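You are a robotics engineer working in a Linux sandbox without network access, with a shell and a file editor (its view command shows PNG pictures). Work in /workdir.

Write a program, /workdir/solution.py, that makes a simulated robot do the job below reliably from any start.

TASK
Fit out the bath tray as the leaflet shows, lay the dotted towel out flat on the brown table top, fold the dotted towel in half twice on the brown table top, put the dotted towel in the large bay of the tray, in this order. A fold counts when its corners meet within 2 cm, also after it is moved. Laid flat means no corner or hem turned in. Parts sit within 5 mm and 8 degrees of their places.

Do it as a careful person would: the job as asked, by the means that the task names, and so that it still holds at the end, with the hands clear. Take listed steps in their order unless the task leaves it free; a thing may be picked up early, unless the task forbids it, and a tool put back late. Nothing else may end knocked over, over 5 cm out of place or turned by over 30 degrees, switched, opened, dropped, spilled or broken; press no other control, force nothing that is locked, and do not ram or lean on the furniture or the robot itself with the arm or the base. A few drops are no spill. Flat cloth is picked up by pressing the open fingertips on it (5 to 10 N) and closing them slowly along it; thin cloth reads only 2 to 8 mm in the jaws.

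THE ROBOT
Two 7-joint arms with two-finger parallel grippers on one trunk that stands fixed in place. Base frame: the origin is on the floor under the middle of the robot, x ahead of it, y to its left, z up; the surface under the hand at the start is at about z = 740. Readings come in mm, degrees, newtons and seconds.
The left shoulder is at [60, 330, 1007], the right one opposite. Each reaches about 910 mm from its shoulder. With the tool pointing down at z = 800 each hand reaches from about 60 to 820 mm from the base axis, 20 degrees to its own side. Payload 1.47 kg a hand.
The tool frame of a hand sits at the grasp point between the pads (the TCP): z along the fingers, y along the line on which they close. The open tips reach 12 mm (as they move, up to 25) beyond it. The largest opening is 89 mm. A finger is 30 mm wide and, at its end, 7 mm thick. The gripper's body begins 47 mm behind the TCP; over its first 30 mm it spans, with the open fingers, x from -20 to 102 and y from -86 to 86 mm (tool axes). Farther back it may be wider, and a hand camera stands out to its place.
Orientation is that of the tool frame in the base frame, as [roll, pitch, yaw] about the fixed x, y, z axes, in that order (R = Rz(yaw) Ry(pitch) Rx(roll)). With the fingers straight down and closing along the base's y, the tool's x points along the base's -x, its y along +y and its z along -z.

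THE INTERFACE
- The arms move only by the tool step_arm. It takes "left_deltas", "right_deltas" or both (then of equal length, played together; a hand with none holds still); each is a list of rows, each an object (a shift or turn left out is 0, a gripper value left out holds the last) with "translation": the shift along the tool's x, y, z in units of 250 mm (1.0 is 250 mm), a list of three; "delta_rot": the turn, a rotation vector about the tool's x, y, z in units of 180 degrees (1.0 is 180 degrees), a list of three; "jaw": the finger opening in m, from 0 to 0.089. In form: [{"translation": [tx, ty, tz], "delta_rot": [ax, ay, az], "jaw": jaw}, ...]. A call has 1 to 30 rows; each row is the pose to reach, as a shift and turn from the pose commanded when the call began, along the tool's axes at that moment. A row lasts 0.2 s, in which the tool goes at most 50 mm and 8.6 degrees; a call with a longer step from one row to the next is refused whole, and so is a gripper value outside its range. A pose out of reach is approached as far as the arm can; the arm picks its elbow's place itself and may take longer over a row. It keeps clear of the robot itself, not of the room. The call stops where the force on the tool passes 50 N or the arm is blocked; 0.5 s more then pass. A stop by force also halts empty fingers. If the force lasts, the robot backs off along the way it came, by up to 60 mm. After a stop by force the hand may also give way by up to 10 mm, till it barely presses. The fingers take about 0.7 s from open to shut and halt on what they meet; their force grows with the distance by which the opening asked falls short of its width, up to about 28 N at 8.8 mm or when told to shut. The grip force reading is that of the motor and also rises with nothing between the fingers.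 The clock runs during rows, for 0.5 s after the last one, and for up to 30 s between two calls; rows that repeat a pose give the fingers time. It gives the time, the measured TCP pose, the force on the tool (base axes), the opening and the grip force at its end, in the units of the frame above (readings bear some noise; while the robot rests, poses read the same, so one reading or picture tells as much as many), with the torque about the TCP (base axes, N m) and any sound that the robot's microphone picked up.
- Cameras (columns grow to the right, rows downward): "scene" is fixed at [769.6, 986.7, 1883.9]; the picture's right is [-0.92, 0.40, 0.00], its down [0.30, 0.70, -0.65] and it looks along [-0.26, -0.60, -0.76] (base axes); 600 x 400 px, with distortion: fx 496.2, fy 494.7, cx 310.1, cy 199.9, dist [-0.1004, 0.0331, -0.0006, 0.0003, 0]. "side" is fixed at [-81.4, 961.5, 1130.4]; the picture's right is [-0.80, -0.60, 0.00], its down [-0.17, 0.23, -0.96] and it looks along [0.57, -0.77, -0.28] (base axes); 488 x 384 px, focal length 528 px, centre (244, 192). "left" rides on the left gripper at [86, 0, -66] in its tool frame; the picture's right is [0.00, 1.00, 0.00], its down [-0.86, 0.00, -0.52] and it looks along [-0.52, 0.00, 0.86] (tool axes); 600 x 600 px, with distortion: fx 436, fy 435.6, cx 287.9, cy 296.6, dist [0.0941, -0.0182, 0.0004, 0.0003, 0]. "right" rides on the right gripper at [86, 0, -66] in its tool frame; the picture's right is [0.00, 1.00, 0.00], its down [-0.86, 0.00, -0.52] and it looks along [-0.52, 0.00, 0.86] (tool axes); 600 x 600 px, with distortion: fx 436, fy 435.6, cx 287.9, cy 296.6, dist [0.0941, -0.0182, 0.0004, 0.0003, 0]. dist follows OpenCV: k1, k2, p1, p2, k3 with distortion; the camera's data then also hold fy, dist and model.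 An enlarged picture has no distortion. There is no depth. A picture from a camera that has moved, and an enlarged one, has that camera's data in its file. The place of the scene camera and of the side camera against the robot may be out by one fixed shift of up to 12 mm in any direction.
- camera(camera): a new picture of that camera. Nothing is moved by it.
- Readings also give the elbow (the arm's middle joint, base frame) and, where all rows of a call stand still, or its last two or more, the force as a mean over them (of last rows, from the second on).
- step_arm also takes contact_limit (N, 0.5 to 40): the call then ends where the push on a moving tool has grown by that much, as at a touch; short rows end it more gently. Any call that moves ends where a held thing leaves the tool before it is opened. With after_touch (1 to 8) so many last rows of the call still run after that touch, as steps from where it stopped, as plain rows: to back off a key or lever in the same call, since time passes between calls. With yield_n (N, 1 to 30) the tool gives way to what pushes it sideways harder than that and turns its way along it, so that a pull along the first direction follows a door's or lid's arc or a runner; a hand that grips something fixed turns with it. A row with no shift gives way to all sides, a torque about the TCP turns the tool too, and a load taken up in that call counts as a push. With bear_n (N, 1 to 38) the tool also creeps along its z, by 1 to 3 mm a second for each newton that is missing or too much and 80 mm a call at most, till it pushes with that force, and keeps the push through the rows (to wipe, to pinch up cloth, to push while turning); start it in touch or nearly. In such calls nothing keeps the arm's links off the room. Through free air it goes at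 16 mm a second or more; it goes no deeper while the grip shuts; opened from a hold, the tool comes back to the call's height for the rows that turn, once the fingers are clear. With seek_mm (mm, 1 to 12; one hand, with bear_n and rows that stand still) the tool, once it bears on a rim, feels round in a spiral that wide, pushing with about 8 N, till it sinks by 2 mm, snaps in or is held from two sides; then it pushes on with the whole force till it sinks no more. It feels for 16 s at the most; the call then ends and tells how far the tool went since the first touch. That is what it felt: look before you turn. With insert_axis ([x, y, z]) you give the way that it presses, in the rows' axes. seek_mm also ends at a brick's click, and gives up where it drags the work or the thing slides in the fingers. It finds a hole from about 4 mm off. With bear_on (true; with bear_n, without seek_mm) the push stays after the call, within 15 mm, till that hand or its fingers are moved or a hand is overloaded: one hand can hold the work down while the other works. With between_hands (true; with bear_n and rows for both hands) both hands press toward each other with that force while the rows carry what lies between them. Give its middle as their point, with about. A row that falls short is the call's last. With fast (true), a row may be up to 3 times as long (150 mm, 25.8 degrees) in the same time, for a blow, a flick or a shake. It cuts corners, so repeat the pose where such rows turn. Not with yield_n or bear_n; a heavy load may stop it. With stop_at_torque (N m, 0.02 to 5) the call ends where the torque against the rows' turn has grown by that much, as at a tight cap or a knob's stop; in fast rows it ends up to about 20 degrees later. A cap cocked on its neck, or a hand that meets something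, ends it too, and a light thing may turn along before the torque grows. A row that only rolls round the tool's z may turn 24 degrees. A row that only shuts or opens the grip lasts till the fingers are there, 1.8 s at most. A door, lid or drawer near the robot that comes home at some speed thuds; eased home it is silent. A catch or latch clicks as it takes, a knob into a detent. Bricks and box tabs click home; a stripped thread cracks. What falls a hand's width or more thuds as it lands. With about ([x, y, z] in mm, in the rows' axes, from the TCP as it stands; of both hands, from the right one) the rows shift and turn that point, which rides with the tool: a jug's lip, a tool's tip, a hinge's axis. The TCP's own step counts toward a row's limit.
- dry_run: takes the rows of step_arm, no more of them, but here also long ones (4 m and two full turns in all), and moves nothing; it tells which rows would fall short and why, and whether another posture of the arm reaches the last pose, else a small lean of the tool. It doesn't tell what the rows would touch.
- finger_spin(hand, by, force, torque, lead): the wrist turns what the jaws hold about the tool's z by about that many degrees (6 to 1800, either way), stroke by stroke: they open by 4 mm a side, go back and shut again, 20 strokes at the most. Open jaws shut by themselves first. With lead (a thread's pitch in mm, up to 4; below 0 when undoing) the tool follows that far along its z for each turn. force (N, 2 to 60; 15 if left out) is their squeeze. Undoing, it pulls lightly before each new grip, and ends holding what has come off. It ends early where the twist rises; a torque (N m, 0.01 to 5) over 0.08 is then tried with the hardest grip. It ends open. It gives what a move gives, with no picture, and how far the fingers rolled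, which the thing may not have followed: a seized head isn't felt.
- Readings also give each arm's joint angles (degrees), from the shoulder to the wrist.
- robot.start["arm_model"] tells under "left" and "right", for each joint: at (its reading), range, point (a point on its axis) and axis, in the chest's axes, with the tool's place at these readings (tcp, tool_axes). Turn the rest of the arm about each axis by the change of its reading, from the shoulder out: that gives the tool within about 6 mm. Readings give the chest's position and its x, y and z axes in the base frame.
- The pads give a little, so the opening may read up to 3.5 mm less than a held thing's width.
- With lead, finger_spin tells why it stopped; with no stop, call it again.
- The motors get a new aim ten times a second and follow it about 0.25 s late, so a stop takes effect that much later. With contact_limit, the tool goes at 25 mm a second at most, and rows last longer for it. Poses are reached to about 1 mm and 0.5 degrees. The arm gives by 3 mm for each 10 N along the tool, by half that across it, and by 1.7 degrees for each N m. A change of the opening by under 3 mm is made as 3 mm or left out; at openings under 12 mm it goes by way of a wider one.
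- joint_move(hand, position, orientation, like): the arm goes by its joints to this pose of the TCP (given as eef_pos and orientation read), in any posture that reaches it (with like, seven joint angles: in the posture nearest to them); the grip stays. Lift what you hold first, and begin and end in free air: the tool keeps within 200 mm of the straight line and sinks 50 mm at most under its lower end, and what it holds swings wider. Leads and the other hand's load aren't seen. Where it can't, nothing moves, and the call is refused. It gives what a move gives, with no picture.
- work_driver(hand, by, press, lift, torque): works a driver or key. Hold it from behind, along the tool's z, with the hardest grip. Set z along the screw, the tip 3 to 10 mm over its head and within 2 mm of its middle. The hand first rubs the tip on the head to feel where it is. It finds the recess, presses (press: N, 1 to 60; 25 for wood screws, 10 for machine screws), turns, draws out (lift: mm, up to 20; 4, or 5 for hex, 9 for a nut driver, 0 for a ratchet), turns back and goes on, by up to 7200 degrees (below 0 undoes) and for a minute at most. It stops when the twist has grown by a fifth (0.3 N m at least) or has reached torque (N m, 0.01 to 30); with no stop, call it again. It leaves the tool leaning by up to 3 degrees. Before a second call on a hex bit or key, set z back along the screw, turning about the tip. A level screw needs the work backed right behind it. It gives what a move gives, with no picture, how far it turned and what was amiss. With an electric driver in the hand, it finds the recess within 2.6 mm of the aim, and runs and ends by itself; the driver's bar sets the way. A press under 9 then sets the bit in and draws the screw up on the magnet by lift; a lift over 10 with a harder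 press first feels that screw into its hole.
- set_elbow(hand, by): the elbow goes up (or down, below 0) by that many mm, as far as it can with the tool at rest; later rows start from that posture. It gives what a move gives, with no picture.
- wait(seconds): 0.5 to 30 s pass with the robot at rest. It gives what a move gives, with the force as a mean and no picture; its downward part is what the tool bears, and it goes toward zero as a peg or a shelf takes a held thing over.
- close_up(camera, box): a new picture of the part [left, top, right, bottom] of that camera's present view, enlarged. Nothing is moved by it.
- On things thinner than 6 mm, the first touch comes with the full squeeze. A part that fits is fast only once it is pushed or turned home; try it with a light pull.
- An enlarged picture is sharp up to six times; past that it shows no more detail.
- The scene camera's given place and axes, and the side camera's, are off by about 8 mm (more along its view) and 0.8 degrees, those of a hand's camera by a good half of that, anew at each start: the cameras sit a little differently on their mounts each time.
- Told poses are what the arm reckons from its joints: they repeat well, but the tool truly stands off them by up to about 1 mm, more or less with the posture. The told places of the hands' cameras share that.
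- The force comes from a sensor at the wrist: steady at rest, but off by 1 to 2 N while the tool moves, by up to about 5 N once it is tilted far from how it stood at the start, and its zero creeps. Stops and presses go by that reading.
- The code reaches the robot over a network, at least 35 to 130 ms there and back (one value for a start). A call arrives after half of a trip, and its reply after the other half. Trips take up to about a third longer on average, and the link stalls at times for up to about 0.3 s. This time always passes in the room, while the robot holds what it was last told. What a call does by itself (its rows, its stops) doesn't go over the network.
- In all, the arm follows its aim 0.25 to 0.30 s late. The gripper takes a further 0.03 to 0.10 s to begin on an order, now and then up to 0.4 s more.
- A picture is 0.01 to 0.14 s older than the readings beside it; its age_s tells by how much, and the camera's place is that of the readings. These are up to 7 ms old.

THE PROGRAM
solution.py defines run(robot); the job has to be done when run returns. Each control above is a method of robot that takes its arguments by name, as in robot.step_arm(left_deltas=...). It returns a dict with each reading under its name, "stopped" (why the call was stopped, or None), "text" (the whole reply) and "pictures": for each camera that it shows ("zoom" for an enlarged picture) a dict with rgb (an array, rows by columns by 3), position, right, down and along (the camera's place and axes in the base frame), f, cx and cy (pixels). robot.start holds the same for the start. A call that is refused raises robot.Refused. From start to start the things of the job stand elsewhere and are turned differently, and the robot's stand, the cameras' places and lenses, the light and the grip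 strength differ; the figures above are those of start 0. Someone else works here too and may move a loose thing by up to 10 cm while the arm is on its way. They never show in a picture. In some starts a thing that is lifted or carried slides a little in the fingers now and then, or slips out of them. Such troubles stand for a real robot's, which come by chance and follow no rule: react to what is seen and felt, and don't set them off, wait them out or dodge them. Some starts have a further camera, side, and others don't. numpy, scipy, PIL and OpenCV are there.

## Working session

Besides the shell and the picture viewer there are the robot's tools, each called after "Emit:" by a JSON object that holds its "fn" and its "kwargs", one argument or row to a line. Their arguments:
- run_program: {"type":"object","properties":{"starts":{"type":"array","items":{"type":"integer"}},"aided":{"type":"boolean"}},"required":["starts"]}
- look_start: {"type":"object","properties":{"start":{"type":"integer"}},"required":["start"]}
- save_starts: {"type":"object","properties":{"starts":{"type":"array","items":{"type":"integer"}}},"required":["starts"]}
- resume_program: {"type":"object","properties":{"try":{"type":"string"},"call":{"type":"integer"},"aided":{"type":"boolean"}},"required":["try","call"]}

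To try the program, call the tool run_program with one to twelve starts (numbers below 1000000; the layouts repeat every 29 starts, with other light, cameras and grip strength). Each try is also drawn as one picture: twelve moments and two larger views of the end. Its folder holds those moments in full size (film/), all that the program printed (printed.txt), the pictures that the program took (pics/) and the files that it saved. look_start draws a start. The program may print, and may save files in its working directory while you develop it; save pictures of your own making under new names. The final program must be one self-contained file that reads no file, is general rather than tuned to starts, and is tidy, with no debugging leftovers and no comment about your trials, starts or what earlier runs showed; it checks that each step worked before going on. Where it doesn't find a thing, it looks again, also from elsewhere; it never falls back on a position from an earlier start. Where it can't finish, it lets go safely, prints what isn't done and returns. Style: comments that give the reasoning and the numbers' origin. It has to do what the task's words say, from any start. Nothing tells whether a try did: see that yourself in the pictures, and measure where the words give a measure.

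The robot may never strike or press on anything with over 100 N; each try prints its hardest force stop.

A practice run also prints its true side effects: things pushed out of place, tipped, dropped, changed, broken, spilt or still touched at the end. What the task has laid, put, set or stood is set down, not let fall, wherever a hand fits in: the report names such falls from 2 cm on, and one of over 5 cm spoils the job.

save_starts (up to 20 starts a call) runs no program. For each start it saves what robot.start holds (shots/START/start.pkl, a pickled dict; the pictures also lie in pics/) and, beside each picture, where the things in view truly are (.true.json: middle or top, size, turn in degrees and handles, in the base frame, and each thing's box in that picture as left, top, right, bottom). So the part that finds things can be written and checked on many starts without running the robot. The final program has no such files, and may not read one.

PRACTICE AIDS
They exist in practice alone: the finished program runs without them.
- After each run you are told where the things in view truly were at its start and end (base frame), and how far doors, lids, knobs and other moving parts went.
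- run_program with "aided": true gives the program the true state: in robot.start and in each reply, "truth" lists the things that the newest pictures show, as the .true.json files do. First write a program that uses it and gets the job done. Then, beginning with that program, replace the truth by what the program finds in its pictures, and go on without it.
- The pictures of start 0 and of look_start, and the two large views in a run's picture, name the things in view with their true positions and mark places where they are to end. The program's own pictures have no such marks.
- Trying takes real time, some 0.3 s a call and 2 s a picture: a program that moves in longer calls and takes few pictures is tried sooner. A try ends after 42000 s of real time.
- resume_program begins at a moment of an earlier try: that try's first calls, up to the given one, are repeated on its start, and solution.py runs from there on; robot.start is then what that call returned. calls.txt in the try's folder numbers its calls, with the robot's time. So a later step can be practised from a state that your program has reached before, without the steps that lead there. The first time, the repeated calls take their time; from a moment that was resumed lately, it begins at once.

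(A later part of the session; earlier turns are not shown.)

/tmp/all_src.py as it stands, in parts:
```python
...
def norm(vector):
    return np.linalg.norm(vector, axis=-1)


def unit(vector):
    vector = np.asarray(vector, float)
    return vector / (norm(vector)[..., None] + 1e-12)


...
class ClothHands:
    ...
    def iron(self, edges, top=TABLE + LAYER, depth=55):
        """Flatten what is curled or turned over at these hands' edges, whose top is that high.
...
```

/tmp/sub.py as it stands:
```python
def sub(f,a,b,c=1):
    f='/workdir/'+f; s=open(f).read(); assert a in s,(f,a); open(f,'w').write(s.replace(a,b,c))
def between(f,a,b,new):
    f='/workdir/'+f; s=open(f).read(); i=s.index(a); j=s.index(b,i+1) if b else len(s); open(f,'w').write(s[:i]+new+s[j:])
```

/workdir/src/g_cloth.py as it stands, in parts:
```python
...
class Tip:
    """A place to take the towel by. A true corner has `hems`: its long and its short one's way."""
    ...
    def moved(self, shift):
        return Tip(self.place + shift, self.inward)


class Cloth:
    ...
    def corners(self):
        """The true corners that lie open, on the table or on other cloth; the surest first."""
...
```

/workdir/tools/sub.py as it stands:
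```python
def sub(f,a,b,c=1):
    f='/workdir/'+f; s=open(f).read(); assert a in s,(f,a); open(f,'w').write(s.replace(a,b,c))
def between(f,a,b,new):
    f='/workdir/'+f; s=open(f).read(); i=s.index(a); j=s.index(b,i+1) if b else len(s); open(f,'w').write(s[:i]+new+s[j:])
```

```bash
cd /workdir && cat src/g_cloth.py
```

```text
# ---------------------------------------------------------------------------------------------
# Reading the towel
#
# Its dots stand in 30 rows parallel to the short hems, 13.7 apart both ways, every other row set
# off by half. Places on the cloth are (along the long hem, along the short hem) from a corner.
# A fold cuts through dots and a hem never does, which tells a corner from a mere point.
# ---------------------------------------------------------------------------------------------

LONG, SHORT = 410.0, 320.0
HALF_PITCH = 6.83
GLARE = 1.5             # by how much the white cloth's outline seems to lie outside its hem


class CornerPattern:
    """The dots round a corner; the row along its short hem is a full one or an offset one."""

    def __init__(self, offset):
        steps = grid(range(-3, 10, 2), range(10))
        steps = steps[((steps[:, 0] // 2 + steps[:, 1] + offset) % 2 == 1) & (steps.sum(1) < 11)]
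        dots = HALF_PITCH * steps[np.argsort(steps.max(1) + steps.sum(1) / 2)]
        self.dots = dots[dots.min(1) > 0]
        self.left_out = dots[(dots[:, 0] > 0) & (dots[:, 1] == 0)][:2]  # the hem would cut them
        self.beyond = dots[(dots[:, 0] < 0) & (dots[:, 1] > 0)][:5]

    def carry(self, found, places):
        """Where places on the cloth lie, going by the nearest of the dots found so far."""
        known = np.c_[self.dots[:found.shape[1]], np.ones(found.shape[1])]
        shares = []
        for place in places:
            weights = np.exp(-norm(known[:, :2] - place) / 9)
            shares.append([*place, 1] @ np.linalg.pinv(known * weights[:, None]) * weights)
        return np.array(shares) @ found

    def hems(self, found):
        """What a millimetre along either hem comes to on the table."""
        known = self.dots[:found.shape[1]]
        return np.linalg.pinv(known - known.mean(0)) @ found


class Tip:
    """A place to take the towel by. A true corner has `hems`: its long and its short one's way."""

    def __init__(self, place, inward, hems=None, score=1.0, free=1.0):
        self.place, self.inward, self.hems = place, unit(inward), hems
        self.score = score      # how surely it is a corner
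        self.free = free        # the share of bare table round it
        self.missing = 0.0      # by how much the cloth falls short of it
        self.is_sideways = abs(self.inward[1]) > 0.9

    def bite(self, depth):
        return self.place + depth * self.inward

    def moved(self, shift):
        return Tip(self.place + shift, self.inward)


class Cloth:
    """The towel as one view shows it."""

    def __init__(self, view, centre, radius, z=TABLE + 3, covers=()):
        self.plan = plan = Plan(view, centre[:2] - radius, centre[:2] + radius, z, 0.6, covers)
        dots = dots_of(plan).astype(np.uint8)
        self.dots = plan.low + cv2.connectedComponentsWithStats(dots)[3][1:] * plan.step
        near = plan.seen & (cv2.distanceTransform(1 - dots, cv2.DIST_L2, 3) * plan.step < 13)
        red, blue = np.moveaxis(plan.tones[..., :2] + plan.tones[..., 2:], -1, 0)
        brightest = cv2.dilate(blur(blue, 1), disc(6 / plan.step))
        # The tray's floor can be as bright as the cloth, but is as warm in colour as the table;
        # white comes out about 0.4 cooler, and the dots more still.
        cool = near * blur(blue - red, 1)
        self.white = (cool > 0.18) & (blue > np.maximum(brightest - 0.5, 0.3))
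        self.mask = self.white | (cool > 0.45)
        solid = cv2.morphologyEx(self.mask.astype(np.uint8), cv2.MORPH_CLOSE, disc(3))
        contours, _ = cv2.findContours(cv2.morphologyEx(solid, cv2.MORPH_OPEN, disc(3)),
                                       cv2.RETR_EXTERNAL, cv2.CHAIN_APPROX_NONE)
        contour = max(contours, key=cv2.contourArea, default=np.zeros((1, 1, 2), np.int32))
        self.area = cv2.contourArea(contour) * plan.step ** 2
        self.outline = plan.low + contour[:, 0] * plan.step
        inner_sight = cv2.erode(plan.seen.astype(np.uint8), disc(5), borderValue=0)
        self.cut = self.share(inner_sight, self.outline[None])[0] < 0.5

    def share(self, mask, points):
        return sample(mask.astype(np.float32), (points - self.plan.low) / self.plan.step)

    def match(self, pattern):
        """Try every three neighbouring dots as the first three of a corner.

        The pattern has to go on from them inward, and to end at both hems with a white margin.
        """
        tree = cKDTree(self.dots)
        near = tree.query(self.dots, 7)[1]
        found = np.vstack([self.dots[near[:, [0, *pair]]]
                           for pair in itertools.permutations(range(1, 7), 2)])
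        fit, weights = 0, 1 / pattern.dots[3:].sum(1)
        for place, weight in zip(pattern.dots[3:], weights / weights.sum()):
            guess = pattern.carry(found, [place])
            miss, index = tree.query(guess)
            found = np.hstack([found, np.where(miss[..., None] < 4.5, self.dots[index], guess)])
            fit = fit + weight * np.clip(1.4 - miss[:, 0] / 4, 0, 1)

        def beside_hems(mask, inset, line):
            return np.minimum(*[self.share(mask, pattern.carry(found, places)).mean(1)
                                for places in (grid([inset], line), grid(line, [inset]))])

        margin = beside_hems(self.white, 2.0, np.arange(3, 46, 2))
        free = beside_hems(self.plan.seen & ~self.mask, -5, np.arange(0, 30, 2))
        left_out = self.share(self.white, pattern.carry(found, pattern.left_out + [0, 2])).mean(1)
        goes_on = (tree.query(pattern.carry(found, pattern.beyond))[0] < 3).mean(1)
        hems = pattern.hems(found[:, :7])
        most, least = np.linalg.svd(hems, compute_uv=False).T
        regular = np.clip(2 * least - 0.6, 0, 1) * np.clip(4.6 - 3 * most, 0, 1)
        scores = fit * regular * margin * (0.5 + 0.5 * left_out) * np.minimum(1.2 - goes_on, 1)
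        places = pattern.carry(found, [(0, 0)])[:, 0]
        return [Tip(places[k], hems[k].sum(0), unit(hems[k]), scores[k], free[k])
                for k in np.flatnonzero(scores > 0.62)]

    def corners(self):
        """The true corners that lie open, on the table or on other cloth; the surest first."""
        corners = []
        if len(self.dots) > 12:
            matches = self.match(CornerPattern(0)) + self.match(CornerPattern(1))
            for corner in sorted(matches, key=lambda corner: -corner.score - corner.free):
                if all(norm(corner.place - other.place) > 20 for other in corners):
                    corners.append(corner)
        return corners

    def tips(self):
        """Corners that can be taken alone, then the outline's other sharp points."""
        tips = [corner for corner in self.corners() if corner.free > 0.8]
        arms = unit([np.roll(self.outline, way * 42, 0) - self.outline for way in (1, -1)])
        inward = unit(arms.sum(0))
        convex = self.share(self.mask, (self.outline + 8 * inward)[None])[0] > 0.5
        whole = ~(self.cut | np.roll(self.cut, 20) | np.roll(self.cut, -20))
        sharpness = np.where(convex & whole, (arms[0] * arms[1]).sum(1), -1)
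        for k in np.argsort(-sharpness)[:np.sum(sharpness > -0.75)]:
            if all(norm(self.outline[k] - other.place) > 30 for other in tips):
                tips.append(Tip(self.outline[k], inward[k], score=0.2 + 0.2 * sharpness[k]))
        return tips

    def box(self):
        """The least rectangle round it: its near right, near left, far right, far left corner."""
        points = cv2.boxPoints(cv2.minAreaRect(self.outline.astype(np.float32))).astype(float)
        return points[(points @ grid((-1, 1), (-1, 1)).T).argmax(0)]

    def frame(self):
        """The same four as the hems give them, whatever has become of the corners themselves.

        Each is where the two sides' lines cross, fitted over 90 mm beside what is missing.
        """
        box, frame = self.box(), []
        for k, corner in enumerate(box):
            axes = unit(box[[k ^ 1, k ^ 2]] - corner)
            local, fits = (self.outline - corner) @ axes.T, []
            start = np.clip(1.5 * norm(local).min() + 8, 30, 90)
            for along, across in (local.T, local.T[::-1]):
                side = (abs(along - start - 45) < 45) & (across < 0.5 * along + 10)
                enough = side.sum() > 30
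                fits.append(np.polyfit(along[side], across[side], 1) if enough else (0, 30))
            (slope_a, offset_a), (slope_b, offset_b) = fits
            crossing = np.linalg.solve([[-slope_a, 1], [1, -slope_b]], [offset_a, offset_b])
            frame.append(Tip(corner + (crossing + GLARE) @ axes, axes.sum(0)))
            frame[k].missing = norm(self.outline - frame[k].place).min()
        return frame

    def stray(self, corner):
        """How far the outline's corner is from where it was; nothing if it is out of sight.

        Its very tip may stand up and so seem displaced, so the hems next to it have the last word.
        """
        axes = toward(angle_of(corner.inward) + np.array([-45, 45]))
        local = (self.outline[~self.cut] - corner.place) @ axes.T
        local = local[norm(local) < 100]
        point = min(local, key=sum, default=np.full(2, 99))
        if norm(point) > 58:
            return np.zeros(2)
        beside = local - point
        sides = (abs(beside[:, ::-1] - 26) < 14) & (abs(beside) < 10)
        return (point + [np.median(across[side]) if side.sum() > 12 else 0
                         for across, side in zip(beside.T, sides.T)]) @ axes

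    def onto_side(self, tip, nearest):
        """The tip, moved along y onto the side hem if that shows for 60 mm from x = nearest on."""
        points = self.outline[~self.cut]
        beside = (abs(points - [nearest + 30, tip.place[1]]) < (30, 40)).all(1)
        ahead, aside = (points[beside] - tip.place).T
        if len(ahead) < 40 or np.ptp(ahead) < 25:
            return tip
        slope = np.clip(np.polyfit(ahead, aside, 1)[0], -0.15, 0.15)
        return tip.moved([0, np.median(aside - slope * ahead) + GLARE * np.sign(tip.inward[1])])

    def is_at(self, place):
        points = place + grid((-8, 0, 8), (-8, 0, 8))
        return self.share(self.mask | ~self.plan.seen, points[None]).mean() > 0.3

    def flap(self, corner):
        """From this corner of the frame to the tip that is turned in; a large one shows as such."""
        reaches = (each.place - corner.place for each in self.corners() if each.free < 0.5)
        return next((reach for reach in reaches if 60 < norm(reach) < 125),
                    2 * corner.missing * corner.inward)

    def top_corner(self, corner):
        """Where the top layer's own corner lies by this one of the frame; unseen, well inside."""
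        places = [each.place for each in self.corners()] + [corner.bite(25)]
        return min(places, key=lambda place: norm(place - corner.place))


def sides(frame):
    """The lengths of a frame's right, left, near and far side."""
    places = np.array([corner.place for corner in frame])
    return norm(places[[0, 1, 0, 2]] - places[[2, 3, 1, 3]])


def misfit(frame, depth, width):
    """By how much its worst side is off that depth (along x) and width."""
    return abs(sides(frame) - np.repeat((depth, width), 2)).max()
```

```bash
cd /workdir && sed -n 283,356p src/i_fold.py
```

```text
    def spread(self, corners=()):
        """Take the towel by two points, or by these near corners, and lay it down anew."""
        tips = [Tip(corner.bite(max(corner.missing - 3, 0)), corner.inward) for corner in corners]
        grasps = self.near_grasps(tips) if tips else ()
        if grasps and all(grasp.lean for grasp in grasps):
            self.take_by_faces(tips, grasps)
        else:
            pinches = self.choose(tips or self.overview().tips())
            self.shunned += [pinch.tip.place for pinch in pinches]
            self.take(*pinches)
        return self.shake_out()

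    def shake_out(self):
        """Hang up what the hands have, and lay it down; their span tells which points it is."""
        cell = self.cell
        self.shunned, self.touch_ups = [], []
        self.centre = self.corner + [-SHORT / 2, LONG / 2]
        facings = {hand: pinch.long_side or np.sign(
            cell.axes(hand)[:, 0] @ (cell.place(OTHER[hand]) - cell.place(hand)))
            for hand, pinch in self.holds.items()}
        span = self.stretch() if len(self.holds) == 2 else 0
        # Between the jaws a short hem spans about 270, a long one 360 and a diagonal 440.
        if 320 < span < 400:
            self.lay(span - 1, SHORT - 0.7 * BITE, 100, facings)
            # If it does not lie flat now, one of these two was no true corner.
            self.shunned = [cell.place(hand)[:2] for hand in SIDE] * 3
            for hand, side in SIDE.items():
                self.let_go(hand, unit(AHEAD + side * LEFTWARD))
            return self.smooth
        if span > 235:
            self.lay_open(span)
        else:
            self.put_down()
        return self.spread

    def smooth(self):
        """See to the corners and pull out wrinkles; fold the towel once it lies flat."""
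        cloth, done = self.overview(), self.touch_ups
        frame = self.unrolled(cloth.frame(), SHORT)
        turned_in = [k for k in range(4) if frame[k].missing > 7.5]
        slacks = [SHORT, SHORT, LONG, LONG] - sides(frame)
        if slacks.max() > 50 or cloth.area < 0.88 * LONG * SHORT:
            return self.unfold if misfit(frame, SHORT / 2, LONG) < 30 else self.spread
        if turned_in and all(done.count(k) < 2 for k in turned_in):
            done += turned_in
            for corners in by_hands(frame, turned_in):
                # A stroke begins 40 behind a flap's tip, and the jaws make it 95 long at most.
                flaps = {hand: cloth.flap(corner) for hand, corner in corners.items()}
                ends = {hand: Tip(corners[hand].place + max(norm(flap) - 55, 0) * unit(flap), flap)
                        for hand, flap in flaps.items()}
                self.iron(ends, depth=np.clip(40 + max(map(norm, flaps.values())), 55, 95))
        elif turned_in or slacks[:2].max() > 18 or cloth.area < 0.95 * LONG * SHORT:
            # What strokes don't bring out is tucked under; taken by its near hem, it turns over.
            return self.spread(frame[:2])
        elif slacks[2:].max() > 10 and done.count('tug') < 3:
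            done.append('tug')
            right, left = frame[:2] if slacks[2] > slacks[3] else frame[2:]
            # 10 mm past taut and back, so that the cloth does not snap back.
            pulls = np.outer(slacks[2:].max() + [10, 3], unit(left.place - right.place)) / 2
            self.slide({'right': right, 'left': left}, {'right': -pulls, 'left': pulls})
        else:
            return self.fold(frame[:2])
        return self.smooth

    # Folding -----------------------------------------------------------------------------------

    def unrolled(self, frame, depth):
        """An overhanging hem droops and so seems short; the far side tells where it ends."""
        for near, far in zip(frame[:2], frame[2:]):
            if near.place[0] < self.cell.table_edge - 8:
                near.place[0] = min(near.place[0], far.place[0] - depth + 3)
                near.missing -= 6
        return frame
```

```bash
cd /workdir && cat src/h_towel.py
```

```text
# ---------------------------------------------------------------------------------------------
# Handling cloth
# ---------------------------------------------------------------------------------------------

LAYER = 1.9             # the cloth's thickness, as the fingertips feel it
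BITE = 36.0             # how far in from a corner the inner finger comes down
SKEWS = (0, 10, -10, 20, -20)
AHEAD, LEFTWARD = np.eye(2)
SHUTTING = np.r_[np.linspace(OPEN, 0, 14), 0, 0]    # openings, one a row, that shut the jaws slowly

# Ways to get a finger under cloth: the hand's lean, by how much a hem overhangs the table, and
# how deep the finger goes. The lesser ones are for a table close to the robot.
SCOOPS = ((45, 38, 41), (35, 30, 30), (25, 23, 20))


def fingertips(pose):
    """The middle of the shut fingers' ends (30 by 14), at the height of their lowest edge."""
    axes = tool_axes(pose)
    return pose[:3] + axes[:, 2] * tip_length(0) - UP * (abs(axes[2, :2]) @ [15, 7])


def tip_pose(hand, point, heading, lean=(0, 0), kept=np.zeros(2)):
    """The pose with the shut fingertips at this point, turned and leant as the arm needs it.

    Its lean in the direction `kept` is not lessened for that.
    """
    pose = off_the_stops(hand, np.array([*point, heading, *lean], float))
    outward = unit(pose[:2] - shoulder(hand)[:2])
    for _ in range(40):
        pose[:3] += point - fingertips(pose)
        spare = spare_reach(hand, pose)
        if 7 < spare < 500:
            break
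        change = outward * np.sign(100 - spare)
        pose[4:] += unit(change - min(change @ kept, 0) * kept)
    return pose


def pad_end(pose, opening, side):
    """The lower edge of the pad that stands to this side."""
    axes = tool_axes(pose)
    return pose[:3] + axes @ [0, np.sign(axes[:2, 1] @ side) * opening / 2, tip_length(opening)]


def with_pad_at(point, attitude, opening, side):
    """The pose with this heading and lean that has that edge at the point."""
    pose = np.array([*point, *attitude], float)
    return shifted(pose, point - pad_end(pose, opening, side))


def lean_apart(poses, hands):
    """Lean these hands to their own sides, about their fingertips, till the arms are clear."""
    poses = dict(poses)
    for hand in list(hands) * 14:
        pose = poses[hand]
        if -SIDE[hand] * pose[5] > 34 or not arms_meet(poses):
            break
        poses[hand] = tip_pose(hand, fingertips(pose), pose[3], pose[4:] - [0, 3 * SIDE[hand]])
    return poses


def kept_apart(ways):
    """The same ways, with the hands leaning apart wherever two come close."""
    if len(ways) == 1:
        return ways
    stages = [lean_apart(zip(ways, poses), SIDE) for poses in zip(*ways.values())]
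    return {hand: [stage[hand] for stage in stages] for hand in ways}


class Pinch:
    """A hand's way to take cloth, with the jaws closing along the tip's inward way.

    The inner finger comes down `bite` in from the edge and stays, while the outer one sweeps
    the edge up to it. `facing` is the side to which the hand's camera looks.
    """

    lean = 0

    def __init__(self, hand, tip, facing, layers=1):
        self.hand, self.tip, self.facing, self.layers = hand, tip, facing, layers
        self.bite = BITE + 8 * (layers - 1)     # the outer layers have farther to go round
        self.opening, self.jaws = self.bite + 10, self.bite * tip.inward
        shut, wide = at_height([tip.bite(self.bite), tip.bite(self.bite / 2 - 5)], TABLE)
        heading = in_range(hand, [*wide, angle_of(tip.inward) + 90 * facing, 0, 0])[3]
        self.hover = tip_pose(hand, wide + 140 * UP, heading)
        self.inward, lean = toward(self.hover[3] - 90 * facing), 0
        for point, opening in ((shut, 0), (wide, self.opening)):
            straddle = self.straddle(layers * LAYER - 1, opening)
            lean = tip_pose(hand, point, heading, lean + straddle, self.inward)[4:] - straddle
        self.pose = tip_pose(hand, wide, heading, lean, self.inward)
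        self.strain = norm(self.pose[4:])
        # Lifting straight up would drag the towel along.
        self.lifted = tip_pose(hand, shut + [*12 * self.inward, 24], heading)
        # On which side of the jaws, along the tool's x, a sure corner's long hem comes out.
        is_known = tip.hems is not None and tip.score > 0.7
        self.long_side = -np.sign(toward(self.pose[3]) @ tip.hems[0]) if is_known else 0

    def straddle(self, step, opening):
        """The lean that has the outer finger on the table and the inner one a step higher."""
        return np.degrees(step / (max(opening, 0.3 * self.opening) + 7)) * self.inward


class Scoop:
    """A hand's way to take cloth by its faces, where it hangs over the table's edge.

    The hand leans inward. Its lower finger goes down past the hem, in under it and up, and
    stays there while the upper one shuts. Unlike a pinch, this puts no lasting bend in the cloth
    and cannot miss a layer. The grip is a tip on a hem, with its place given from the corner.
    """

    long_side = 0

    def __init__(self, hand, corner, grip, facing, layers, edge, lean, depth):
        self.hand, self.corner, self.facing, self.lean = hand, corner, facing, lean
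        self.rest = grip, facing, layers, edge, lean, depth
        self.tip, inward = grip.moved(corner.place), grip.inward
        tip, sideways = self.tip, grip.is_sideways
        # The pad, 30 wide, keeps 5 from the table. Its face must not push the hem away, and a
        # side hem droops by 17 across it.
        room = min(edge - 5 - 15 * abs(inward[1]) - tip.place[0], 6 + 8 * layers)
        under = min(np.inf if sideways else room / inward[0],
                    (depth - 17 * sideways) * np.tan(np.radians(lean)) - 3)
        self.bite = under + 3.5
        # Where the jaws leave the cloth, from the corner; shutting on a hem draws it in a little.
        self.jaws = grip.bite(self.bite + 4 * layers * (abs(inward).max() > 0.9))
        heading = in_range(hand, [*tip.place, TABLE, angle_of(inward) + 90 * facing, 0, 0])[3]
        marks = [(-8, 70, OPEN), (-8, -0.4 * depth, OPEN), (under, -depth, OPEN), (under, 0, OPEN)]
        marks += [(self.bite, 5, opening) for opening in (OPEN, *SHUTTING[:-1])]
        poses = [with_pad_at(at_height(tip.bite(along), TABLE + height), [heading, *lean * inward],
                             opening, -inward) for along, height, opening in marks]
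        self.way, self.shutting, self.pose = poses[:5], poses[4:], poses[-1]
        # From there a side hem is neither behind a finger nor out of the picture.
        self.hover = shifted(poses[0], sideways * np.array([55, -45, 0]))

    def at(self, corner):
        return Scoop(self.hand, corner, *self.rest)


class ClothHands:
    """Looks at the towel, takes it, carries it and lets go of it."""

    def __init__(self, cell):
        self.cell = cell
        self.centre = None      # about where the towel is
        self.holds = {}         # by hand: the pinch with which it has the towel

    # Looking -----------------------------------------------------------------------------------

    def find(self):
        cell = self.cell
        for lookouts in (LOOKOUTS, MORE_LOOKOUTS):
            if len(cell.heap) == 0:
                cell.note_heap([view for hand in SIDE for view in cell.scan(hand, lookouts)])
        if len(cell.heap) == 0:
            raise Trouble('the towel was not found')
        self.centre, cell.heap = np.median(cell.heap, 0)[:2], np.empty((0, 3))

    def overview(self, height=520, top=TABLE + LAYER):
        """See the whole towel from above, with a hand that holds nothing."""
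        cell = self.cell
        if self.centre is None:
            self.find()
        far_right = self.centre[1] < max(-180, cell.things[TRAY].centre[1] + 143)
        hand = 'right' if 'left' in self.holds or far_right and not self.holds else 'left'
        if OTHER[hand] not in self.holds:
            cell.park(OTHER[hand])
        for _ in range(3):
            # Aimed short of the middle, as the fingers fill the picture's lowest third.
            point = at_height(self.centre - 0.22 * height * AHEAD, TABLE)
            view = cell.look_at(hand, point, height, 180, 10)
            cloth = Cloth(view, self.centre, 330, top + 1, cell.hand_parts(OTHER[hand]))
            if cloth.area < 5000:
                self.centre = None
                raise Trouble('the towel is no longer where it was')
            last, self.centre = self.centre, cloth.box().mean(0)
            if self.holds or not cloth.cut.any() or norm(self.centre - last) < 15:
                break
        return cloth

    def look_closely(self, grasp):
        """Go over the place with open jaws and look again."""
        cell, hand = self.cell, grasp.hand
        self.make_room(hand, grasp.pose, grasp.hover)
        cell.travel(hand, grasp.hover, OPEN)
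        return Cloth(cell.look(hand), grasp.tip.bite(20), 110, covers=cell.hand_parts(OTHER[hand]))

    def aim(self, pinch, leeway):
        """The pinch as a close look has it; a single corner or a side hem is measured anew."""
        hand, tip, cloth = pinch.hand, pinch.tip, self.look_closely(pinch)
        if pinch.layers > 1 and tip.is_sideways:
            nearest = max(tip.place[0] - 55, self.cell.table_edge + 25)
            return self.fitting(hand, cloth.onto_side(tip, nearest), pinch.facing, 2)
        for seen in cloth.tips() if pinch.layers == 1 and tip.free else ():
            shift = norm(seen.place - tip.place)
            if shift < leeway and seen.inward @ tip.inward > 0.6:
                aimed = Pinch(hand, seen, pinch.facing)
                better = seen.hems is not None or tip.hems is None or shift > 10
                return aimed if better and self.can_pinch(aimed) else pinch
        if not cloth.is_at(tip.bite(pinch.bite)):
            raise Trouble('the towel has moved')
        return pinch

    # Taking and letting go ---------------------------------------------------------------------

    def is_clear(self, hand, way, opening):
        points = self.cell.obstacles()
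        return (all(reachable(hand, pose) for pose in way)
                and all(clearance(pose, opening, points) > 2 for pose in way[::-1]))

    def first_clear(self, plans, opening=10):
        for ways in map(kept_apart, plans):
            if all(self.is_clear(hand, way, opening) for hand, way in ways.items()):
                return ways
        raise Trouble('there is no room to lay the towel')

    def can_pinch(self, pinch, margin=0):
        """Leant by more than 10 degrees, a pad's far end stands 5 mm off the cloth."""
        opening = pinch.opening + 2 * (pinch.layers - 1 + margin)
        return (pinch.strain + margin < 10.5 and pinch.pose[0] > self.cell.table_edge
                and self.is_clear(pinch.hand, [pinch.hover, pinch.pose], opening))

    def fitting(self, hand, tip, facing, layers, margin=0):
        """The pinch at this tip, a little askew if there is no room for it otherwise."""
        tips = [Tip(tip.place, toward(angle_of(tip.inward) + skew)) for skew in SKEWS]
        pinches = [Pinch(hand, each, facing, layers) for each in tips]
        return next((pinch for pinch in pinches if self.can_pinch(pinch, margin)), pinches[0])

    def make_room(self, hand, *way):
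        """Get the other hand out of the way of these poses: it parks, or leans if it has cloth."""
        cell, other = self.cell, OTHER[hand]
        for pose in way:
            poses = {hand: pose, other: cell.pose(other)}
            if other in self.holds and arms_meet(poses):
                leant = lean_apart(poses, [other])[other]
                cell.move(self.first_clear({other: [shifted(leant, rise * UP)]}
                                           for rise in (0, 20, 40)))
            elif other not in self.holds and arms_meet(poses, 35):
                cell.park(other)

    def touch(self, hand, pose, opening, height):
        """Feel down toward a pose from that far above; gives it as it is at the first touch."""
        cell = self.cell
        cell.move({hand: shifted(pose, height * UP)}, opening=opening)
        for _ in range(3):      # a jolt or a loose pleat also ends the move, but too high up
            cell.glide({hand: shifted(pose, -5 * UP)}, step=4, contact_limit=3)
            if cell.place(hand)[2] < pose[2] + 4:
                break
        return lifted_to(pose, cell.place(hand)[2] + 0.3 * max(cell.force(hand)[2], 0))

    def close_on(self, pinch):
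        """Press the open fingertips down, shut them slowly and lift what they have."""
        cell, hand, widest = self.cell, pinch.hand, pinch.opening
        self.make_room(hand, pinch.pose, pinch.lifted)
        pose = self.touch(hand, pinch.pose, widest, 20 if pinch.tip.score > 0.6 else 45)
        anchor = pad_end(pose, widest, pinch.inward)
        gap = np.clip(pad_end(pose, widest, -pinch.inward)[2] - TABLE - 1, 0, 9) * pinch.tip.free

        def standing(opening):
            leant = pose + [0, 0, 0, 0, *pinch.straddle(gap, opening)]
            return shifted(leant, anchor - pad_end(leant, opening, pinch.inward))

        if gap > LAYER:
            anchor = pad_end(self.touch(hand, standing(widest), widest, 6), widest, pinch.inward)
        openings = np.r_[widest, np.linspace(widest, 0, int(widest / 6) + 2), 0, 0]
        # Arm and pads give 0.45 mm a newton, so 3.5 mm past the first touch press with 8 N. The
        # fingers are a row late, and a row that moved them alone would wait for them.
        path = [shifted(standing(opening), (0.4 * (row % 2) - 3.7) * UP)
                for row, opening in enumerate([widest, *openings[:-1]])]
        if cell.play({hand: path}, openings):       # stopped half shut, they would hold loosely
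            cell.grip(widest, hand)
        cell.glide({hand: pinch.lifted}, step=15)
        if self.has_cloth(hand):
            self.holds[hand] = pinch

    def has_cloth(self, hand):
        return 0.7 < self.cell.opening(hand) < 22

    def take(self, *pinches):
        """Pinch with one hand after the other; one that misses looks and tries again."""
        if not all(map(self.can_pinch, pinches)):
            raise Trouble('the hands cannot take the towel where it lies')
        for pinch in pinches:
            for leeway in (25, 50, 50):
                if pinch.hand not in self.holds:
                    self.close_on(self.aim(pinch, leeway))
            if pinch.hand not in self.holds:
                raise Trouble(f'the {pinch.hand} hand does not get hold of the towel')

    def grasp_for(self, hand, corner, grip, facing, layers=1):
        """The best scoop that has room once the corner is slid out, else a pinch where it lies."""
        edge, points = self.cell.table_edge, np.vstack([self.cell.obstacles(), PLATE])
        for lean, overhang, depth in SCOOPS:
            # Staggered layers need a deeper bite, but from 30 on a hem may droop straight down.
            # A finger that comes from the side needs 25 of room.
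            overhang = 28 if grip.is_sideways else min(overhang, 21 + 3 * layers)
            scoop = Scoop(hand, corner.moved([edge - overhang - corner.place[0], 0]), grip, facing,
                          layers, edge, lean, depth)
            # A wrist beside or close to its shoulder has the elbow folded up against its stop.
            wrist = scoop.pose[0] - 247 * tool_axes(scoop.pose)[0, 2]
            if scoop.bite > 9 and wrist > shoulder(hand)[0] + 10 and all(
                    reachable(hand, pose) and spare_reach(hand, pose) < 488
                    and clearance(pose, OPEN, points, floor=False) > 2
                    for pose in (scoop.hover, *scoop.way)):
                return scoop
        return self.fitting(hand, grip.moved(corner.place), facing, layers)

    def take_by_faces(self, corners, grasps, top=TABLE + LAYER):
        """Slide these corners out to where their scoops want them and take them; pinch the rest."""
        cell, edge = self.cell, self.cell.table_edge
        presses, shifts, scoops = {}, {}, {}
        for corner, grasp in zip(corners, grasps):
            if grasp.lean:
                # The fingers press 17 from the table's edge at the least; the cloth lags by 3.
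                # Slid by one end, a strip turns, and its corner goes a tenth farther than they do.
                shift = (grasp.corner.place - corner.place) * (1 - 0.1 * grasp.tip.is_sideways)
                press = edge + 17 - min(shift[0], 0), grasp.tip.bite(40)[1] - shift[1]
                presses[grasp.hand] = Tip(np.array(press), grasp.tip.inward)
                shifts[grasp.hand], scoops[grasp.hand] = [shift + 3 * unit(shift)], grasp
        if scoops:
            if norm(list(shifts.values())).max() > 8:
                self.slide(presses, shifts, top, 0)
            for hand, scoop in scoops.items():
                scoops[hand] = scoop.at(self.look_closely(scoop).onto_side(scoop.corner, edge + 5))
            cell.move({hand: scoop.way[:3] for hand, scoop in scoops.items()}, step=14)
            cell.move({hand: scoop.way[3:] for hand, scoop in scoops.items()}, step=8)
            cell.play({hand: each.shutting for hand, each in scoops.items()}, SHUTTING)
            self.holds.update(scoops)
            if not all(map(self.has_cloth, scoops)):
                raise Trouble('the towel was not caught at the edge of the table')
        self.take(*(grasp for grasp in grasps if not grasp.lean))

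    def carry(self, ways, step=30):
        self.cell.move(ways, slack=30, step=step)
        if not all(map(self.has_cloth, self.holds)):
            raise Trouble('the towel slipped out')

    def let_go(self, hand, outward):
        """Open, and lay the end that stood in the jaws over outward, as the cloth keeps a bend.

        The inner finger stays at first, then swings round the bend so as not to drag, and pats
        the end down.
        """
        cell, pose = self.cell, self.cell.pose(hand)
        root = at_height(fingertips(pose), TABLE)
        openings = np.array([10, 20, 30, 30])
        marks = [(0, 7), *zip(openings / 2, [8] * 4), (15, 18), (29, 18), (37, 10), (39, 0)]
        points = [root + [*out * outward, rise] for out, rise in marks]
        # Close to the leaflet the hand leans away from it, and at worst leaves the swing out.
        ways = ([tip_pose(hand, point, pose[3], (lean, 0)) for point in points[:count]]
                for count in (9, 6) for lean in (0, 10, 20, 30))
        way = next((way for way in ways if self.is_clear(hand, way, 30)), [pose] * 5)
        self.make_room(hand, way[0])
        if norm(pose - way[0]) > 4:
            cell.glide({hand: way[0]})
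        cell.play({hand: way[1:5]}, openings)
        self.holds.pop(hand, None)
        if way[6:]:
            cell.glide({hand: way[5:]}, step=6, contact_limit=5)
        clear = tip_pose(hand, fingertips(backed_off(way[3], 100)), pose[3], way[3][4:])
        cell.move({hand: [backed_off(cell.pose(hand), 40), clear]})

    def withdraw(self, outwards):
        """Open, and draw these hands' outer fingers out level from under the cloth."""
        cell, anchors = self.cell, {}
        for hand, outward in outwards.items():
            anchors[hand] = pad_end(cell.pose(hand), 0, outward)
            self.holds.pop(hand, None)

        def path(hand, marks):
            return [with_pad_at(anchors[hand] + [*out * outwards[hand], 0], cell.pose(hand)[3:],
                                opening, outwards[hand]) for opening, out in marks]

        # The poses allow for the fingers being a row late.
        marks = ((0, 0), (12, 0), (12, 0), (24, 0), (24, 0), (24, 0), (24, 0),
                 (24, 8), (34, 16), (44, 24), (44, 32), (44, 32))
        openings = [opening for opening, _ in (*marks[1:], marks[-1])]
        cell.play({hand: path(hand, marks) for hand in outwards}, openings)
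        cell.glide({hand: [tip_pose(hand, anchors[hand] + [*30 * outward, rise], cell.pose(hand)[3],
                                    cell.pose(hand)[4:]) for rise in (30, 110)]
                    for hand, outward in outwards.items()}, step=25)

    # Smoothing ---------------------------------------------------------------------------------

    def iron(self, edges, top=TABLE + LAYER, depth=55):
        """Flatten what is curled or turned over at these hands' edges, whose top is that high.

        It is a pinch played backward: the inner finger holds the cloth down `depth` in, while
        the outer one skims outward, rising a little to lift a hook over, and pats the very edge.
        """
        cell = self.cell
        ahead = np.r_[depth - 20, depth - 20, np.linspace(depth - 20, 2, int(depth / 8)), 2, 2, 2]
        openings = depth - 7 - ahead        # the finger's end is 7 thick
        heights = np.interp(ahead, (2, 11, 23, 40), (2, 5, 3.5, 3))
        heights[-2:] = -4

        def way(hand, edge, facing, tilt):
            pin = at_height(edge.bite(depth), top - 2.5)
            heading = in_range(hand, [*pin, angle_of(edge.inward) + 90 * facing, 0, 0])[3]
            upright = tip_pose(hand, at_height(edge.bite(depth / 2), top), heading,
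                               tilt * toward(heading))
            poses = []
            for opening, height in zip(np.r_[openings[0], openings[:-1]], np.r_[3, heights[:-1]]):
                lean = min((height + 1) / (opening + 7), 0.14)
                pose = upright.copy()
                pose[4:] -= (np.degrees(lean) + upright[4:] @ edge.inward) * edge.inward
                lift = 7 * max(lean, 0) + 15 * abs(tool_axes(pose)[2, 0])
                poses.append(shifted(pose, pin + lift * UP - pad_end(pose, opening, edge.inward)))
            return [shifted(poses[0], 7 * UP), *poses, shifted(poses[-1], 15 * UP)]

        ways = {}
        for skew, (hand, edge) in itertools.product(SKEWS, edges.items()):
            if hand in ways:
                continue
            edge = Tip(edge.place, toward(angle_of(edge.inward) + skew))
            options = [way(hand, edge, facing, tilt) for tilt in (0, 8, -8) for facing in (1, -1)]
            heading = cell.pose(hand)[3]
            for each in sorted(options, key=lambda way: 20 * norm(way[-1][4:])
                               + abs(way[0][3] - heading)):
                if self.is_clear(hand, [each[0], each[-2]], depth - 9):
                    ways.setdefault(hand, each)
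        together = len(ways) == 2 and not arms_meet({hand: way[0] for hand, way in ways.items()})
        for group in [ways] if together else [{hand: ways[hand]} for hand in ways]:
            for hand, poses in group.items():
                self.make_room(hand, poses[0])
                cell.travel(hand, shifted(poses[0], 45 * UP), openings[0])
            cell.move({hand: poses[0] for hand, poses in group.items()}, step=25)
            cell.play(group, np.r_[openings[0], openings, openings[-1]])
            cell.move({hand: shifted(poses[-1], 80 * UP) for hand, poses in group.items()})

    def point_at(self, hand, corner, top, depth):
        """Bring the shut fingers over the cloth inside a corner; gives the pose that is on it."""
        cell, point = self.cell, at_height(corner.bite(depth), top)
        for spin, lean in itertools.product((90, 135, 45, 0), (0, 12, 24)):
            headings = [in_range(hand, [*point, heading, 0, 0])[3]
                        for heading in angle_of(corner.inward) + spin + np.array([0, 180])]
            for heading in sorted(headings, key=lambda heading: abs(heading - cell.pose(hand)[3])):
                pose = tip_pose(hand, point, heading, -lean * corner.inward)
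                if self.is_clear(hand, [pose], 25):
                    self.make_room(hand, pose, shifted(pose, 100 * UP))
                    cell.travel(hand, shifted(pose, 60 * UP), 0)
                    return pose
        raise Trouble(f'the {hand} hand cannot get at a corner')

    def slide(self, corners, shifts, top=TABLE + LAYER, depth=34):
        """Press these hands' fingertips on inside corners, and take the cloth through shifts."""
        cell, ways = self.cell, {}
        for hand, corner in corners.items():
            pose = self.touch(hand, self.point_at(hand, corner, top - 2, depth), 0, 18)
            marks = np.repeat([(0, 0), *shifts[hand]], 2, 0)    # 2 mm past the touch are 4 N
            ways[hand] = [tip_pose(hand, fingertips(pose) + [*shift, -2], pose[3], pose[4:])
                          for shift in marks]
            ways[hand].append(shifted(ways[hand][-1], 16 * UP))
        cell.move(ways, step=9)
        cell.move({hand: shifted(way[-1], 75 * UP) for hand, way in ways.items()})
```

```bash
cd /workdir && python3 - <<'E'
exec(open('/workdir/tools/sub.py').read())
sub('src/g_cloth.py','''    def flap(self, corner):
        """From this corner of the frame to the tip that is turned in; a large one shows as such."""
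        reaches = (each.place - corner.place for each in self.corners() if each.free < 0.5)
        return next((reach for reach in reaches if 60 < norm(reach) < 125),
                    2 * corner.missing * corner.inward)

''','')
sub('src/i_fold.py','''                # A stroke begins 40 behind a flap's tip, and the jaws make it 95 long at most.
                flaps = {hand: cloth.flap(corner) for hand, corner in corners.items()}
                ends = {hand: Tip(corners[hand].place + max(norm(flap) - 55, 0) * unit(flap), flap)
                        for hand, flap in flaps.items()}
                self.iron(ends, depth=np.clip(40 + max(map(norm, flaps.values())), 55, 95))
''','''                # A flap's tip lies twice as far in as its crease. A stroke begins 40 behind it,
                # and the jaws make it 95 long at most.
                ends = {hand: corner.moved(max(2 * corner.missing - 55, 0) * corner.inward)
                        for hand, corner in corners.items()}
                deepest = max(corner.missing for corner in corners.values())
                self.iron(ends, depth=np.clip(40 + 2 * deepest, 55, 95))
''')
E
diff old/src_059/i_fold.py src/i_fold.py | head -150; cat tools/dev.py
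```

```text
260c260,263
<         """The heap's two points that lie farthest apart are the ends of a diagonal."""
---
>         """The heap's two points that lie farthest apart are the ends of a diagonal.
> 
>         The far one goes to the left hand: taken that way round, the heap falls open best.
>         """
264,275c267,282
<         pinches = self.choose(ends, left_ahead=0.8)
<         if len(pinches) == 2:
<             self.take(*pinches)
<             return self.shake_out()
<         if len(self.touch_ups) == 2:
<             return self.spread
<         # Its far end is too close to the leaflet, and is swung round the near one by 30 degrees.
<         self.touch_ups.append('swing')
<         far = max(ends, key=lambda tip: tip.place[0])
<         hand = 'left' if far.place[1] > -65 else 'right'
<         self.slide({hand: far}, {hand: [(-45, 130)]}, TABLE + 4 * LAYER, 45)
<         return self.pick_up
---
>         for swings in range(3):
>             pinches = self.choose(ends, left_ahead=0.8)
>             if len(pinches) == 2:
>                 self.take(*pinches)
>                 return self.shake_out()
>             if swings < 2:
>                 ends = self.swing(*sorted(ends, key=lambda tip: tip.place[0]))
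>         return self.spread
> 
>     def swing(self, near, far):
>         """Slide the heap's far end off the leaflet, 30 degrees round the near one; gives both."""
>         hand, shift = 'left' if far.place[1] > -65 else 'right', np.array([-45, 130])
>         self.slide({hand: far}, {hand: [shift]}, TABLE + 4 * LAYER, 45)
>         tips = self.overview().tips()
>         return [min(tips, key=lambda tip: norm(tip.place - place))
>                 for place in (near.place, far.place + shift)]
323,324c330,335
<                 self.iron(corners, depth=np.clip(40 + 2 * max(
<                     corner.missing for corner in corners.values()), 55, 95))
---
>                 # A flap's tip lies twice as far in as its crease. A stroke begins 40 behind it,
>                 # and the jaws make it 95 long at most.
>                 ends = {hand: corner.moved(max(2 * corner.missing - 55, 0) * corner.inward)
>                         for hand, corner in corners.items()}
>                 deepest = max(corner.missing for corner in corners.values())
>                 self.iron(ends, depth=np.clip(40 + 2 * deepest, 55, 95))
423c434,435
<         if max(gaps) > 19 and self.may_refold():
---
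>         # The left end stays below, where a short layer is drawn in by 10 more on the way.
>         if (gaps[0] > 19 or gaps[1] > 16) and self.may_refold():
464c476
<         """A pinch with both fingers on the cloth takes the top layer alone; the rest falls open.
---
>         """Lift the top layer, so that the rest falls open.
466c478
<         A strip is so taken by both ends of its upper hem, which may lay it flat at once.
---
>         A strip is taken by both ends of its upper hem, which may lay it flat at once.
489,490c501,502
<         # What is felt higher up than four layers is a pleat, and is pressed flat.
<         press = (min(self.touch('right', start, 70, 25)[2] - start[2], 0) - 2.5) * UP
---
>         # Four layers give by 2.5 at a touch; what is felt higher up is a pleat, to be pressed flat.
>         press = (min(self.touch('right', start, 70, 25)[2] - start[2], -2.5) - 2.5) * UP
562,563c574,577
<         gap = self.gap(cloth, frame[3 * side], sides(frame)[side] - LONG / 2 - 3)
<         if misfit(frame, LONG / 2, SHORT / 2) > 30 or gap > 23 and self.may_refold():
---
>         # The hems' end is as wide as the two layers that lie farthest apart make it.
>         excess = max(sides(frame)[side] - LONG / 2 - 3, 1.5 * (sides(frame)[2 + side] - SHORT / 2))
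>         gap = self.gap(cloth, frame[3 * side], excess)
>         if misfit(frame, LONG / 2, SHORT / 2) > 30 or gap > 22.5 and self.may_refold():

# ---- development logging (never part of the final file)
import os as _os, sys as _sys, time as _time, pickle as _pickle, traceback as _tb
START = int(_os.getcwd().split('start')[-1].split('_')[0]) if 'start' in _os.getcwd() else 0
_log = open('log.txt', 'w', buffering=1); _D = dict(n=0, truth=None, t0=_time.time(), t=0, views=0, cell=None)
np.set_printoptions(precision=1, suppress=True, linewidth=250)
_NAMES = {'bottle stand': STAND, 'blue soap dish': DISH, 'yuzu soap': SOAP, 'small body wash bottle': GREEN, 'small conditioner bottle': PLAIN, 'small shampoo bottle': ORANGE, 'cypress bath tray': TRAY}
def _s(a):
    if isinstance(a, Thing): return f'<{a.shape.name} {_s(a.centre)} y{a.yaw:.1f} t{np.degrees(np.arccos(np.clip(a.axes[2,2],-1,1))):.1f} s{a.score:.2f}>'
    if isinstance(a, (Solid, Bottle)): return a.name
    if isinstance(a, Tip): return f'<{"pt" if a.hems is None else "C" + "-+"[int(np.linalg.det(a.hems) > 0)]} {a.place[0]:.0f},{a.place[1]:.0f} a{angle_of(a.inward):.0f} s{a.score:.2f} f{a.free:.1f}>'
    if isinstance(a, Pinch): return f'{a.hand}:[{_s(a.tip)},{a.facing:.0f}] {a.opening:.0f}'
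    if isinstance(a, Scoop): return f'{a.hand}:S[{_s(a.tip)},{a.facing:.0f}] l{a.lean} b{a.bite:.0f}'
    if isinstance(a, View): return f'view{a.number}'
    if isinstance(a, np.ndarray): return f'array{a.shape}' if a.size > 24 else _s(a.tolist())
    if isinstance(a, (list, tuple)): return '[' + ','.join(_s(x) for x in a) + ']'
    if isinstance(a, dict): return '{' + ','.join(f'{_s(k)}:{_s(v)}' for k, v in a.items()) + '}'
    if isinstance(a, (float, np.floating)): return f'{a:.1f}'
    return str(a)[:300] if not isinstance(a, str) else a
def print(*a): _log.write(f'[{_D["n"]} {_D["t"]:.0f}s {_time.time()-_D["t0"]:.0f}r] ' + ' '.join(_s(x) for x in a) + '\n')
def true(name):
    for t in _D['truth'] or ():
        if t['name'] == name or _NAMES.get(t['name']) is name: return t
def _tr(shape):
    t = true(shape)
    return f"true{_s(t['centre'])} y{t['yaw']+90} t{t['tilt']}" if t else ''
def _wrap(owner, name, after=None, quiet=False):
    f = getattr(owner, name)
    def g(self, *a, **k):
        if not quiet: print('>', name, *a, *([k] if k else []))
        r = f(self, *a, **k)
        if after: after(self, r, *a, **k)
        return r
    setattr(owner, name, g)
def _called(self, r, control, **k):
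    _D['n'] += 1; _D['t'] = r.get('time_s', _D['t']); _D['cell'] = self
    if r.get('truth'): _D['truth'] = r['truth']
    if _time.time() - _D['t0'] > globals().get('LIMIT', 900): raise RuntimeError('dev time limit')
    if control != 'camera':
        hs = [h for h in SIDE if h + '_deltas' in k or k.get('hand') == h]
        print('  .', control[:5], *[f"{h[0]}{len(k.get(h+'_deltas',[]))} {_s(self.pose(h))} F{_s(self.force(h))} w{self.opening(h)} g{self.readings[h+'_finger_force']:.0f} q{[round(v) for v in self.readings[h+'_joint angles']]}".replace(', ', ',') for h in hs])
        for h in getattr(self, 'loads', ()):
            t = true(self.loads[h].shape)
            if t: print('  . load off', (np.array(t['centre']) - self.load_at(h, self.pose(h)).centre) @ self.axes(h), 'tilt', t['tilt'])
    if r.get('stopped'): print('  . stopped:', r['stopped'][:90])
    if 'seek_mm' in k: print('  seek:', r['text'][-260:].replace(chr(10), ' '))
def _looked(self, v, hand):
    v.number = _D['views']; _D['views'] += 1
    _os.makedirs('views', exist_ok=True)
    pic = dict(v.picture); pic['rgb'] = cv2.imencode('.png', pic['rgb'])[1]
    _pickle.dump(dict(pic=pic, hand=hand, pos=self.place(hand), rot=self.axes(hand), w=self.opening(hand), mount=v.camera.mount, tones=v.camera.table_tones, truth=_D['truth'], n=_D['n'],
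                      things={k.name: (t.centre, t.axes) for k, t in self.things.items()}, loads={h: (t.shape.name, t.centre, t.axes) for h, t in self.loads.items()}), open(f'views/{v.number}.pkl', 'wb'))
    print('  look', hand, v)
def save_state(cell):
    _pickle.dump(dict(cams={h: (c.mount, c.table_tones) for h, c in cell.cameras.items()}, things={k.name: (t.centre, t.axes) for k, t in cell.things.items()}, leaflet=cell.leaflet, heap=cell.heap, edge=cell.table_edge), open('state.pkl', 'wb'))
def load_state(cell, f):
    s = _pickle.load(open(f, 'rb')); by = {k.name: k for k in _NAMES.values()}
    for h, (m, t) in s['cams'].items(): cell.cameras[h].mount, cell.cameras[h].table_tones = m, t
    cell.things = {by[n]: Thing(by[n], *v) for n, v in s['things'].items()}; cell.leaflet, cell.heap, cell.table_edge = s['leaflet'], s['heap'], s['edge']
_wrap(Arms, 'call', _called, True); _wrap(Cell, 'look', _looked, True)
_wrap(Cell, 'recheck', lambda s, r, v, k: print('  recheck', r, s.things[k], _tr(k)), True)
_wrap(Cell, 'matches', lambda s, r, v, k, rests: print('  matches', k, r[:4], _tr(k)), True)
_wrap(Cell, 'examine', lambda s, r, k, p: print('  examined', k, s.things.get(k), _tr(k)))
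_wrap(Cell, 'survey', lambda s, r: (save_state(s), print('surveyed', {h: c.mount for h, c in s.cameras.items()}, 'edge', s.table_edge, 'leaflet', s.leaflet[[0, 29], :2], *[f'\n      {_s(t)} {_tr(k)}' for k, t in s.things.items()])))
for _n in ('pick', 'set_down', 'insert', 'plan_tipping', 'recover'): _wrap(Fitter, _n)
_wrap(Fitter, 'lower', lambda s, r, *a: print('  lowered to', r), True)
_wrap(Fitter, 'fit_out', lambda s, r: (save_state(s.cell), print('FITTED')), True)
_wrap(Fitter, 'is_seated', lambda s, r, step: print('SEATED' if r else 'NOT SEATED', s.seat(*step), _tr(step[0])), True)
_confirm = confirm
def confirm(view, guess, radius, covers=(), freedom=RESTING, least=0.6):
    t = _confirm(view, guess, radius, covers, freedom, least)
    if freedom is not RESTING or least in (0.1, 0.4): print('  confirm', view, t, 'shift', t.centre - guess.centre, _tr(t.shape))
    return t
def _tw():
    t = true('dotted towel'); return f"{_s(np.array(t['own_corners']).astype(int))} open {t['lies_open']} top {t.get('top_z')} " + str({k: v for k, v in t.items() if k not in ('name', 'centre', 'corners', 'own_corners', 'lies_open', 'top_z', 'box')} or '') if t else ''
_wrap(Folder, 'overview', lambda s, r, *a: print('TOP', r.plan.view, f'area {r.area / LONG / SHORT:.3f}', _tw(), 'frame', np.array([t.place for t in r.frame()]).round().astype(int), 'sides', sides(r.frame()).round().astype(int), 'blunt', [round(t.missing) for t in r.frame()], 'tips', r.tips()[:4]), True)
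_wrap(Folder, 'close_on', lambda s, r, p: print('PINCHED', {p.hand: s.cell.opening(p.hand)}))
_wrap(Folder, 'stretch', lambda s, r: print('STRETCHED', r, {h: s.cell.opening(h) for h in s.holds}), True)
_wrap(Folder, 'find_room', lambda s, r: (save_state(s.cell), print('ROOM', r, r - [s.cell.table_edge + SHORT, s.cell.things[TRAY].centre[1] + 143])), True)
for _n in ('pick_up', 'shake_out', 'take', 'take_by_faces', 'withdraw', 'let_go', 'recover', 'spread', 'smooth', 'iron', 'slide', 'draw_out', 'lay_open', 'fold', 'fold_again', 'unfold', 'stow', 'swivel', 'inspect'): _wrap(Folder, _n)
#HOOKS
_run = run
def run(robot):
    _D['truth'] = robot.start.get('truth'); _D['t0'] = _time.time()
    try: _run(robot)
    except Exception: print(_tb.format_exc()); _sys.stdout.write('EXC\n')
    print('END')
```

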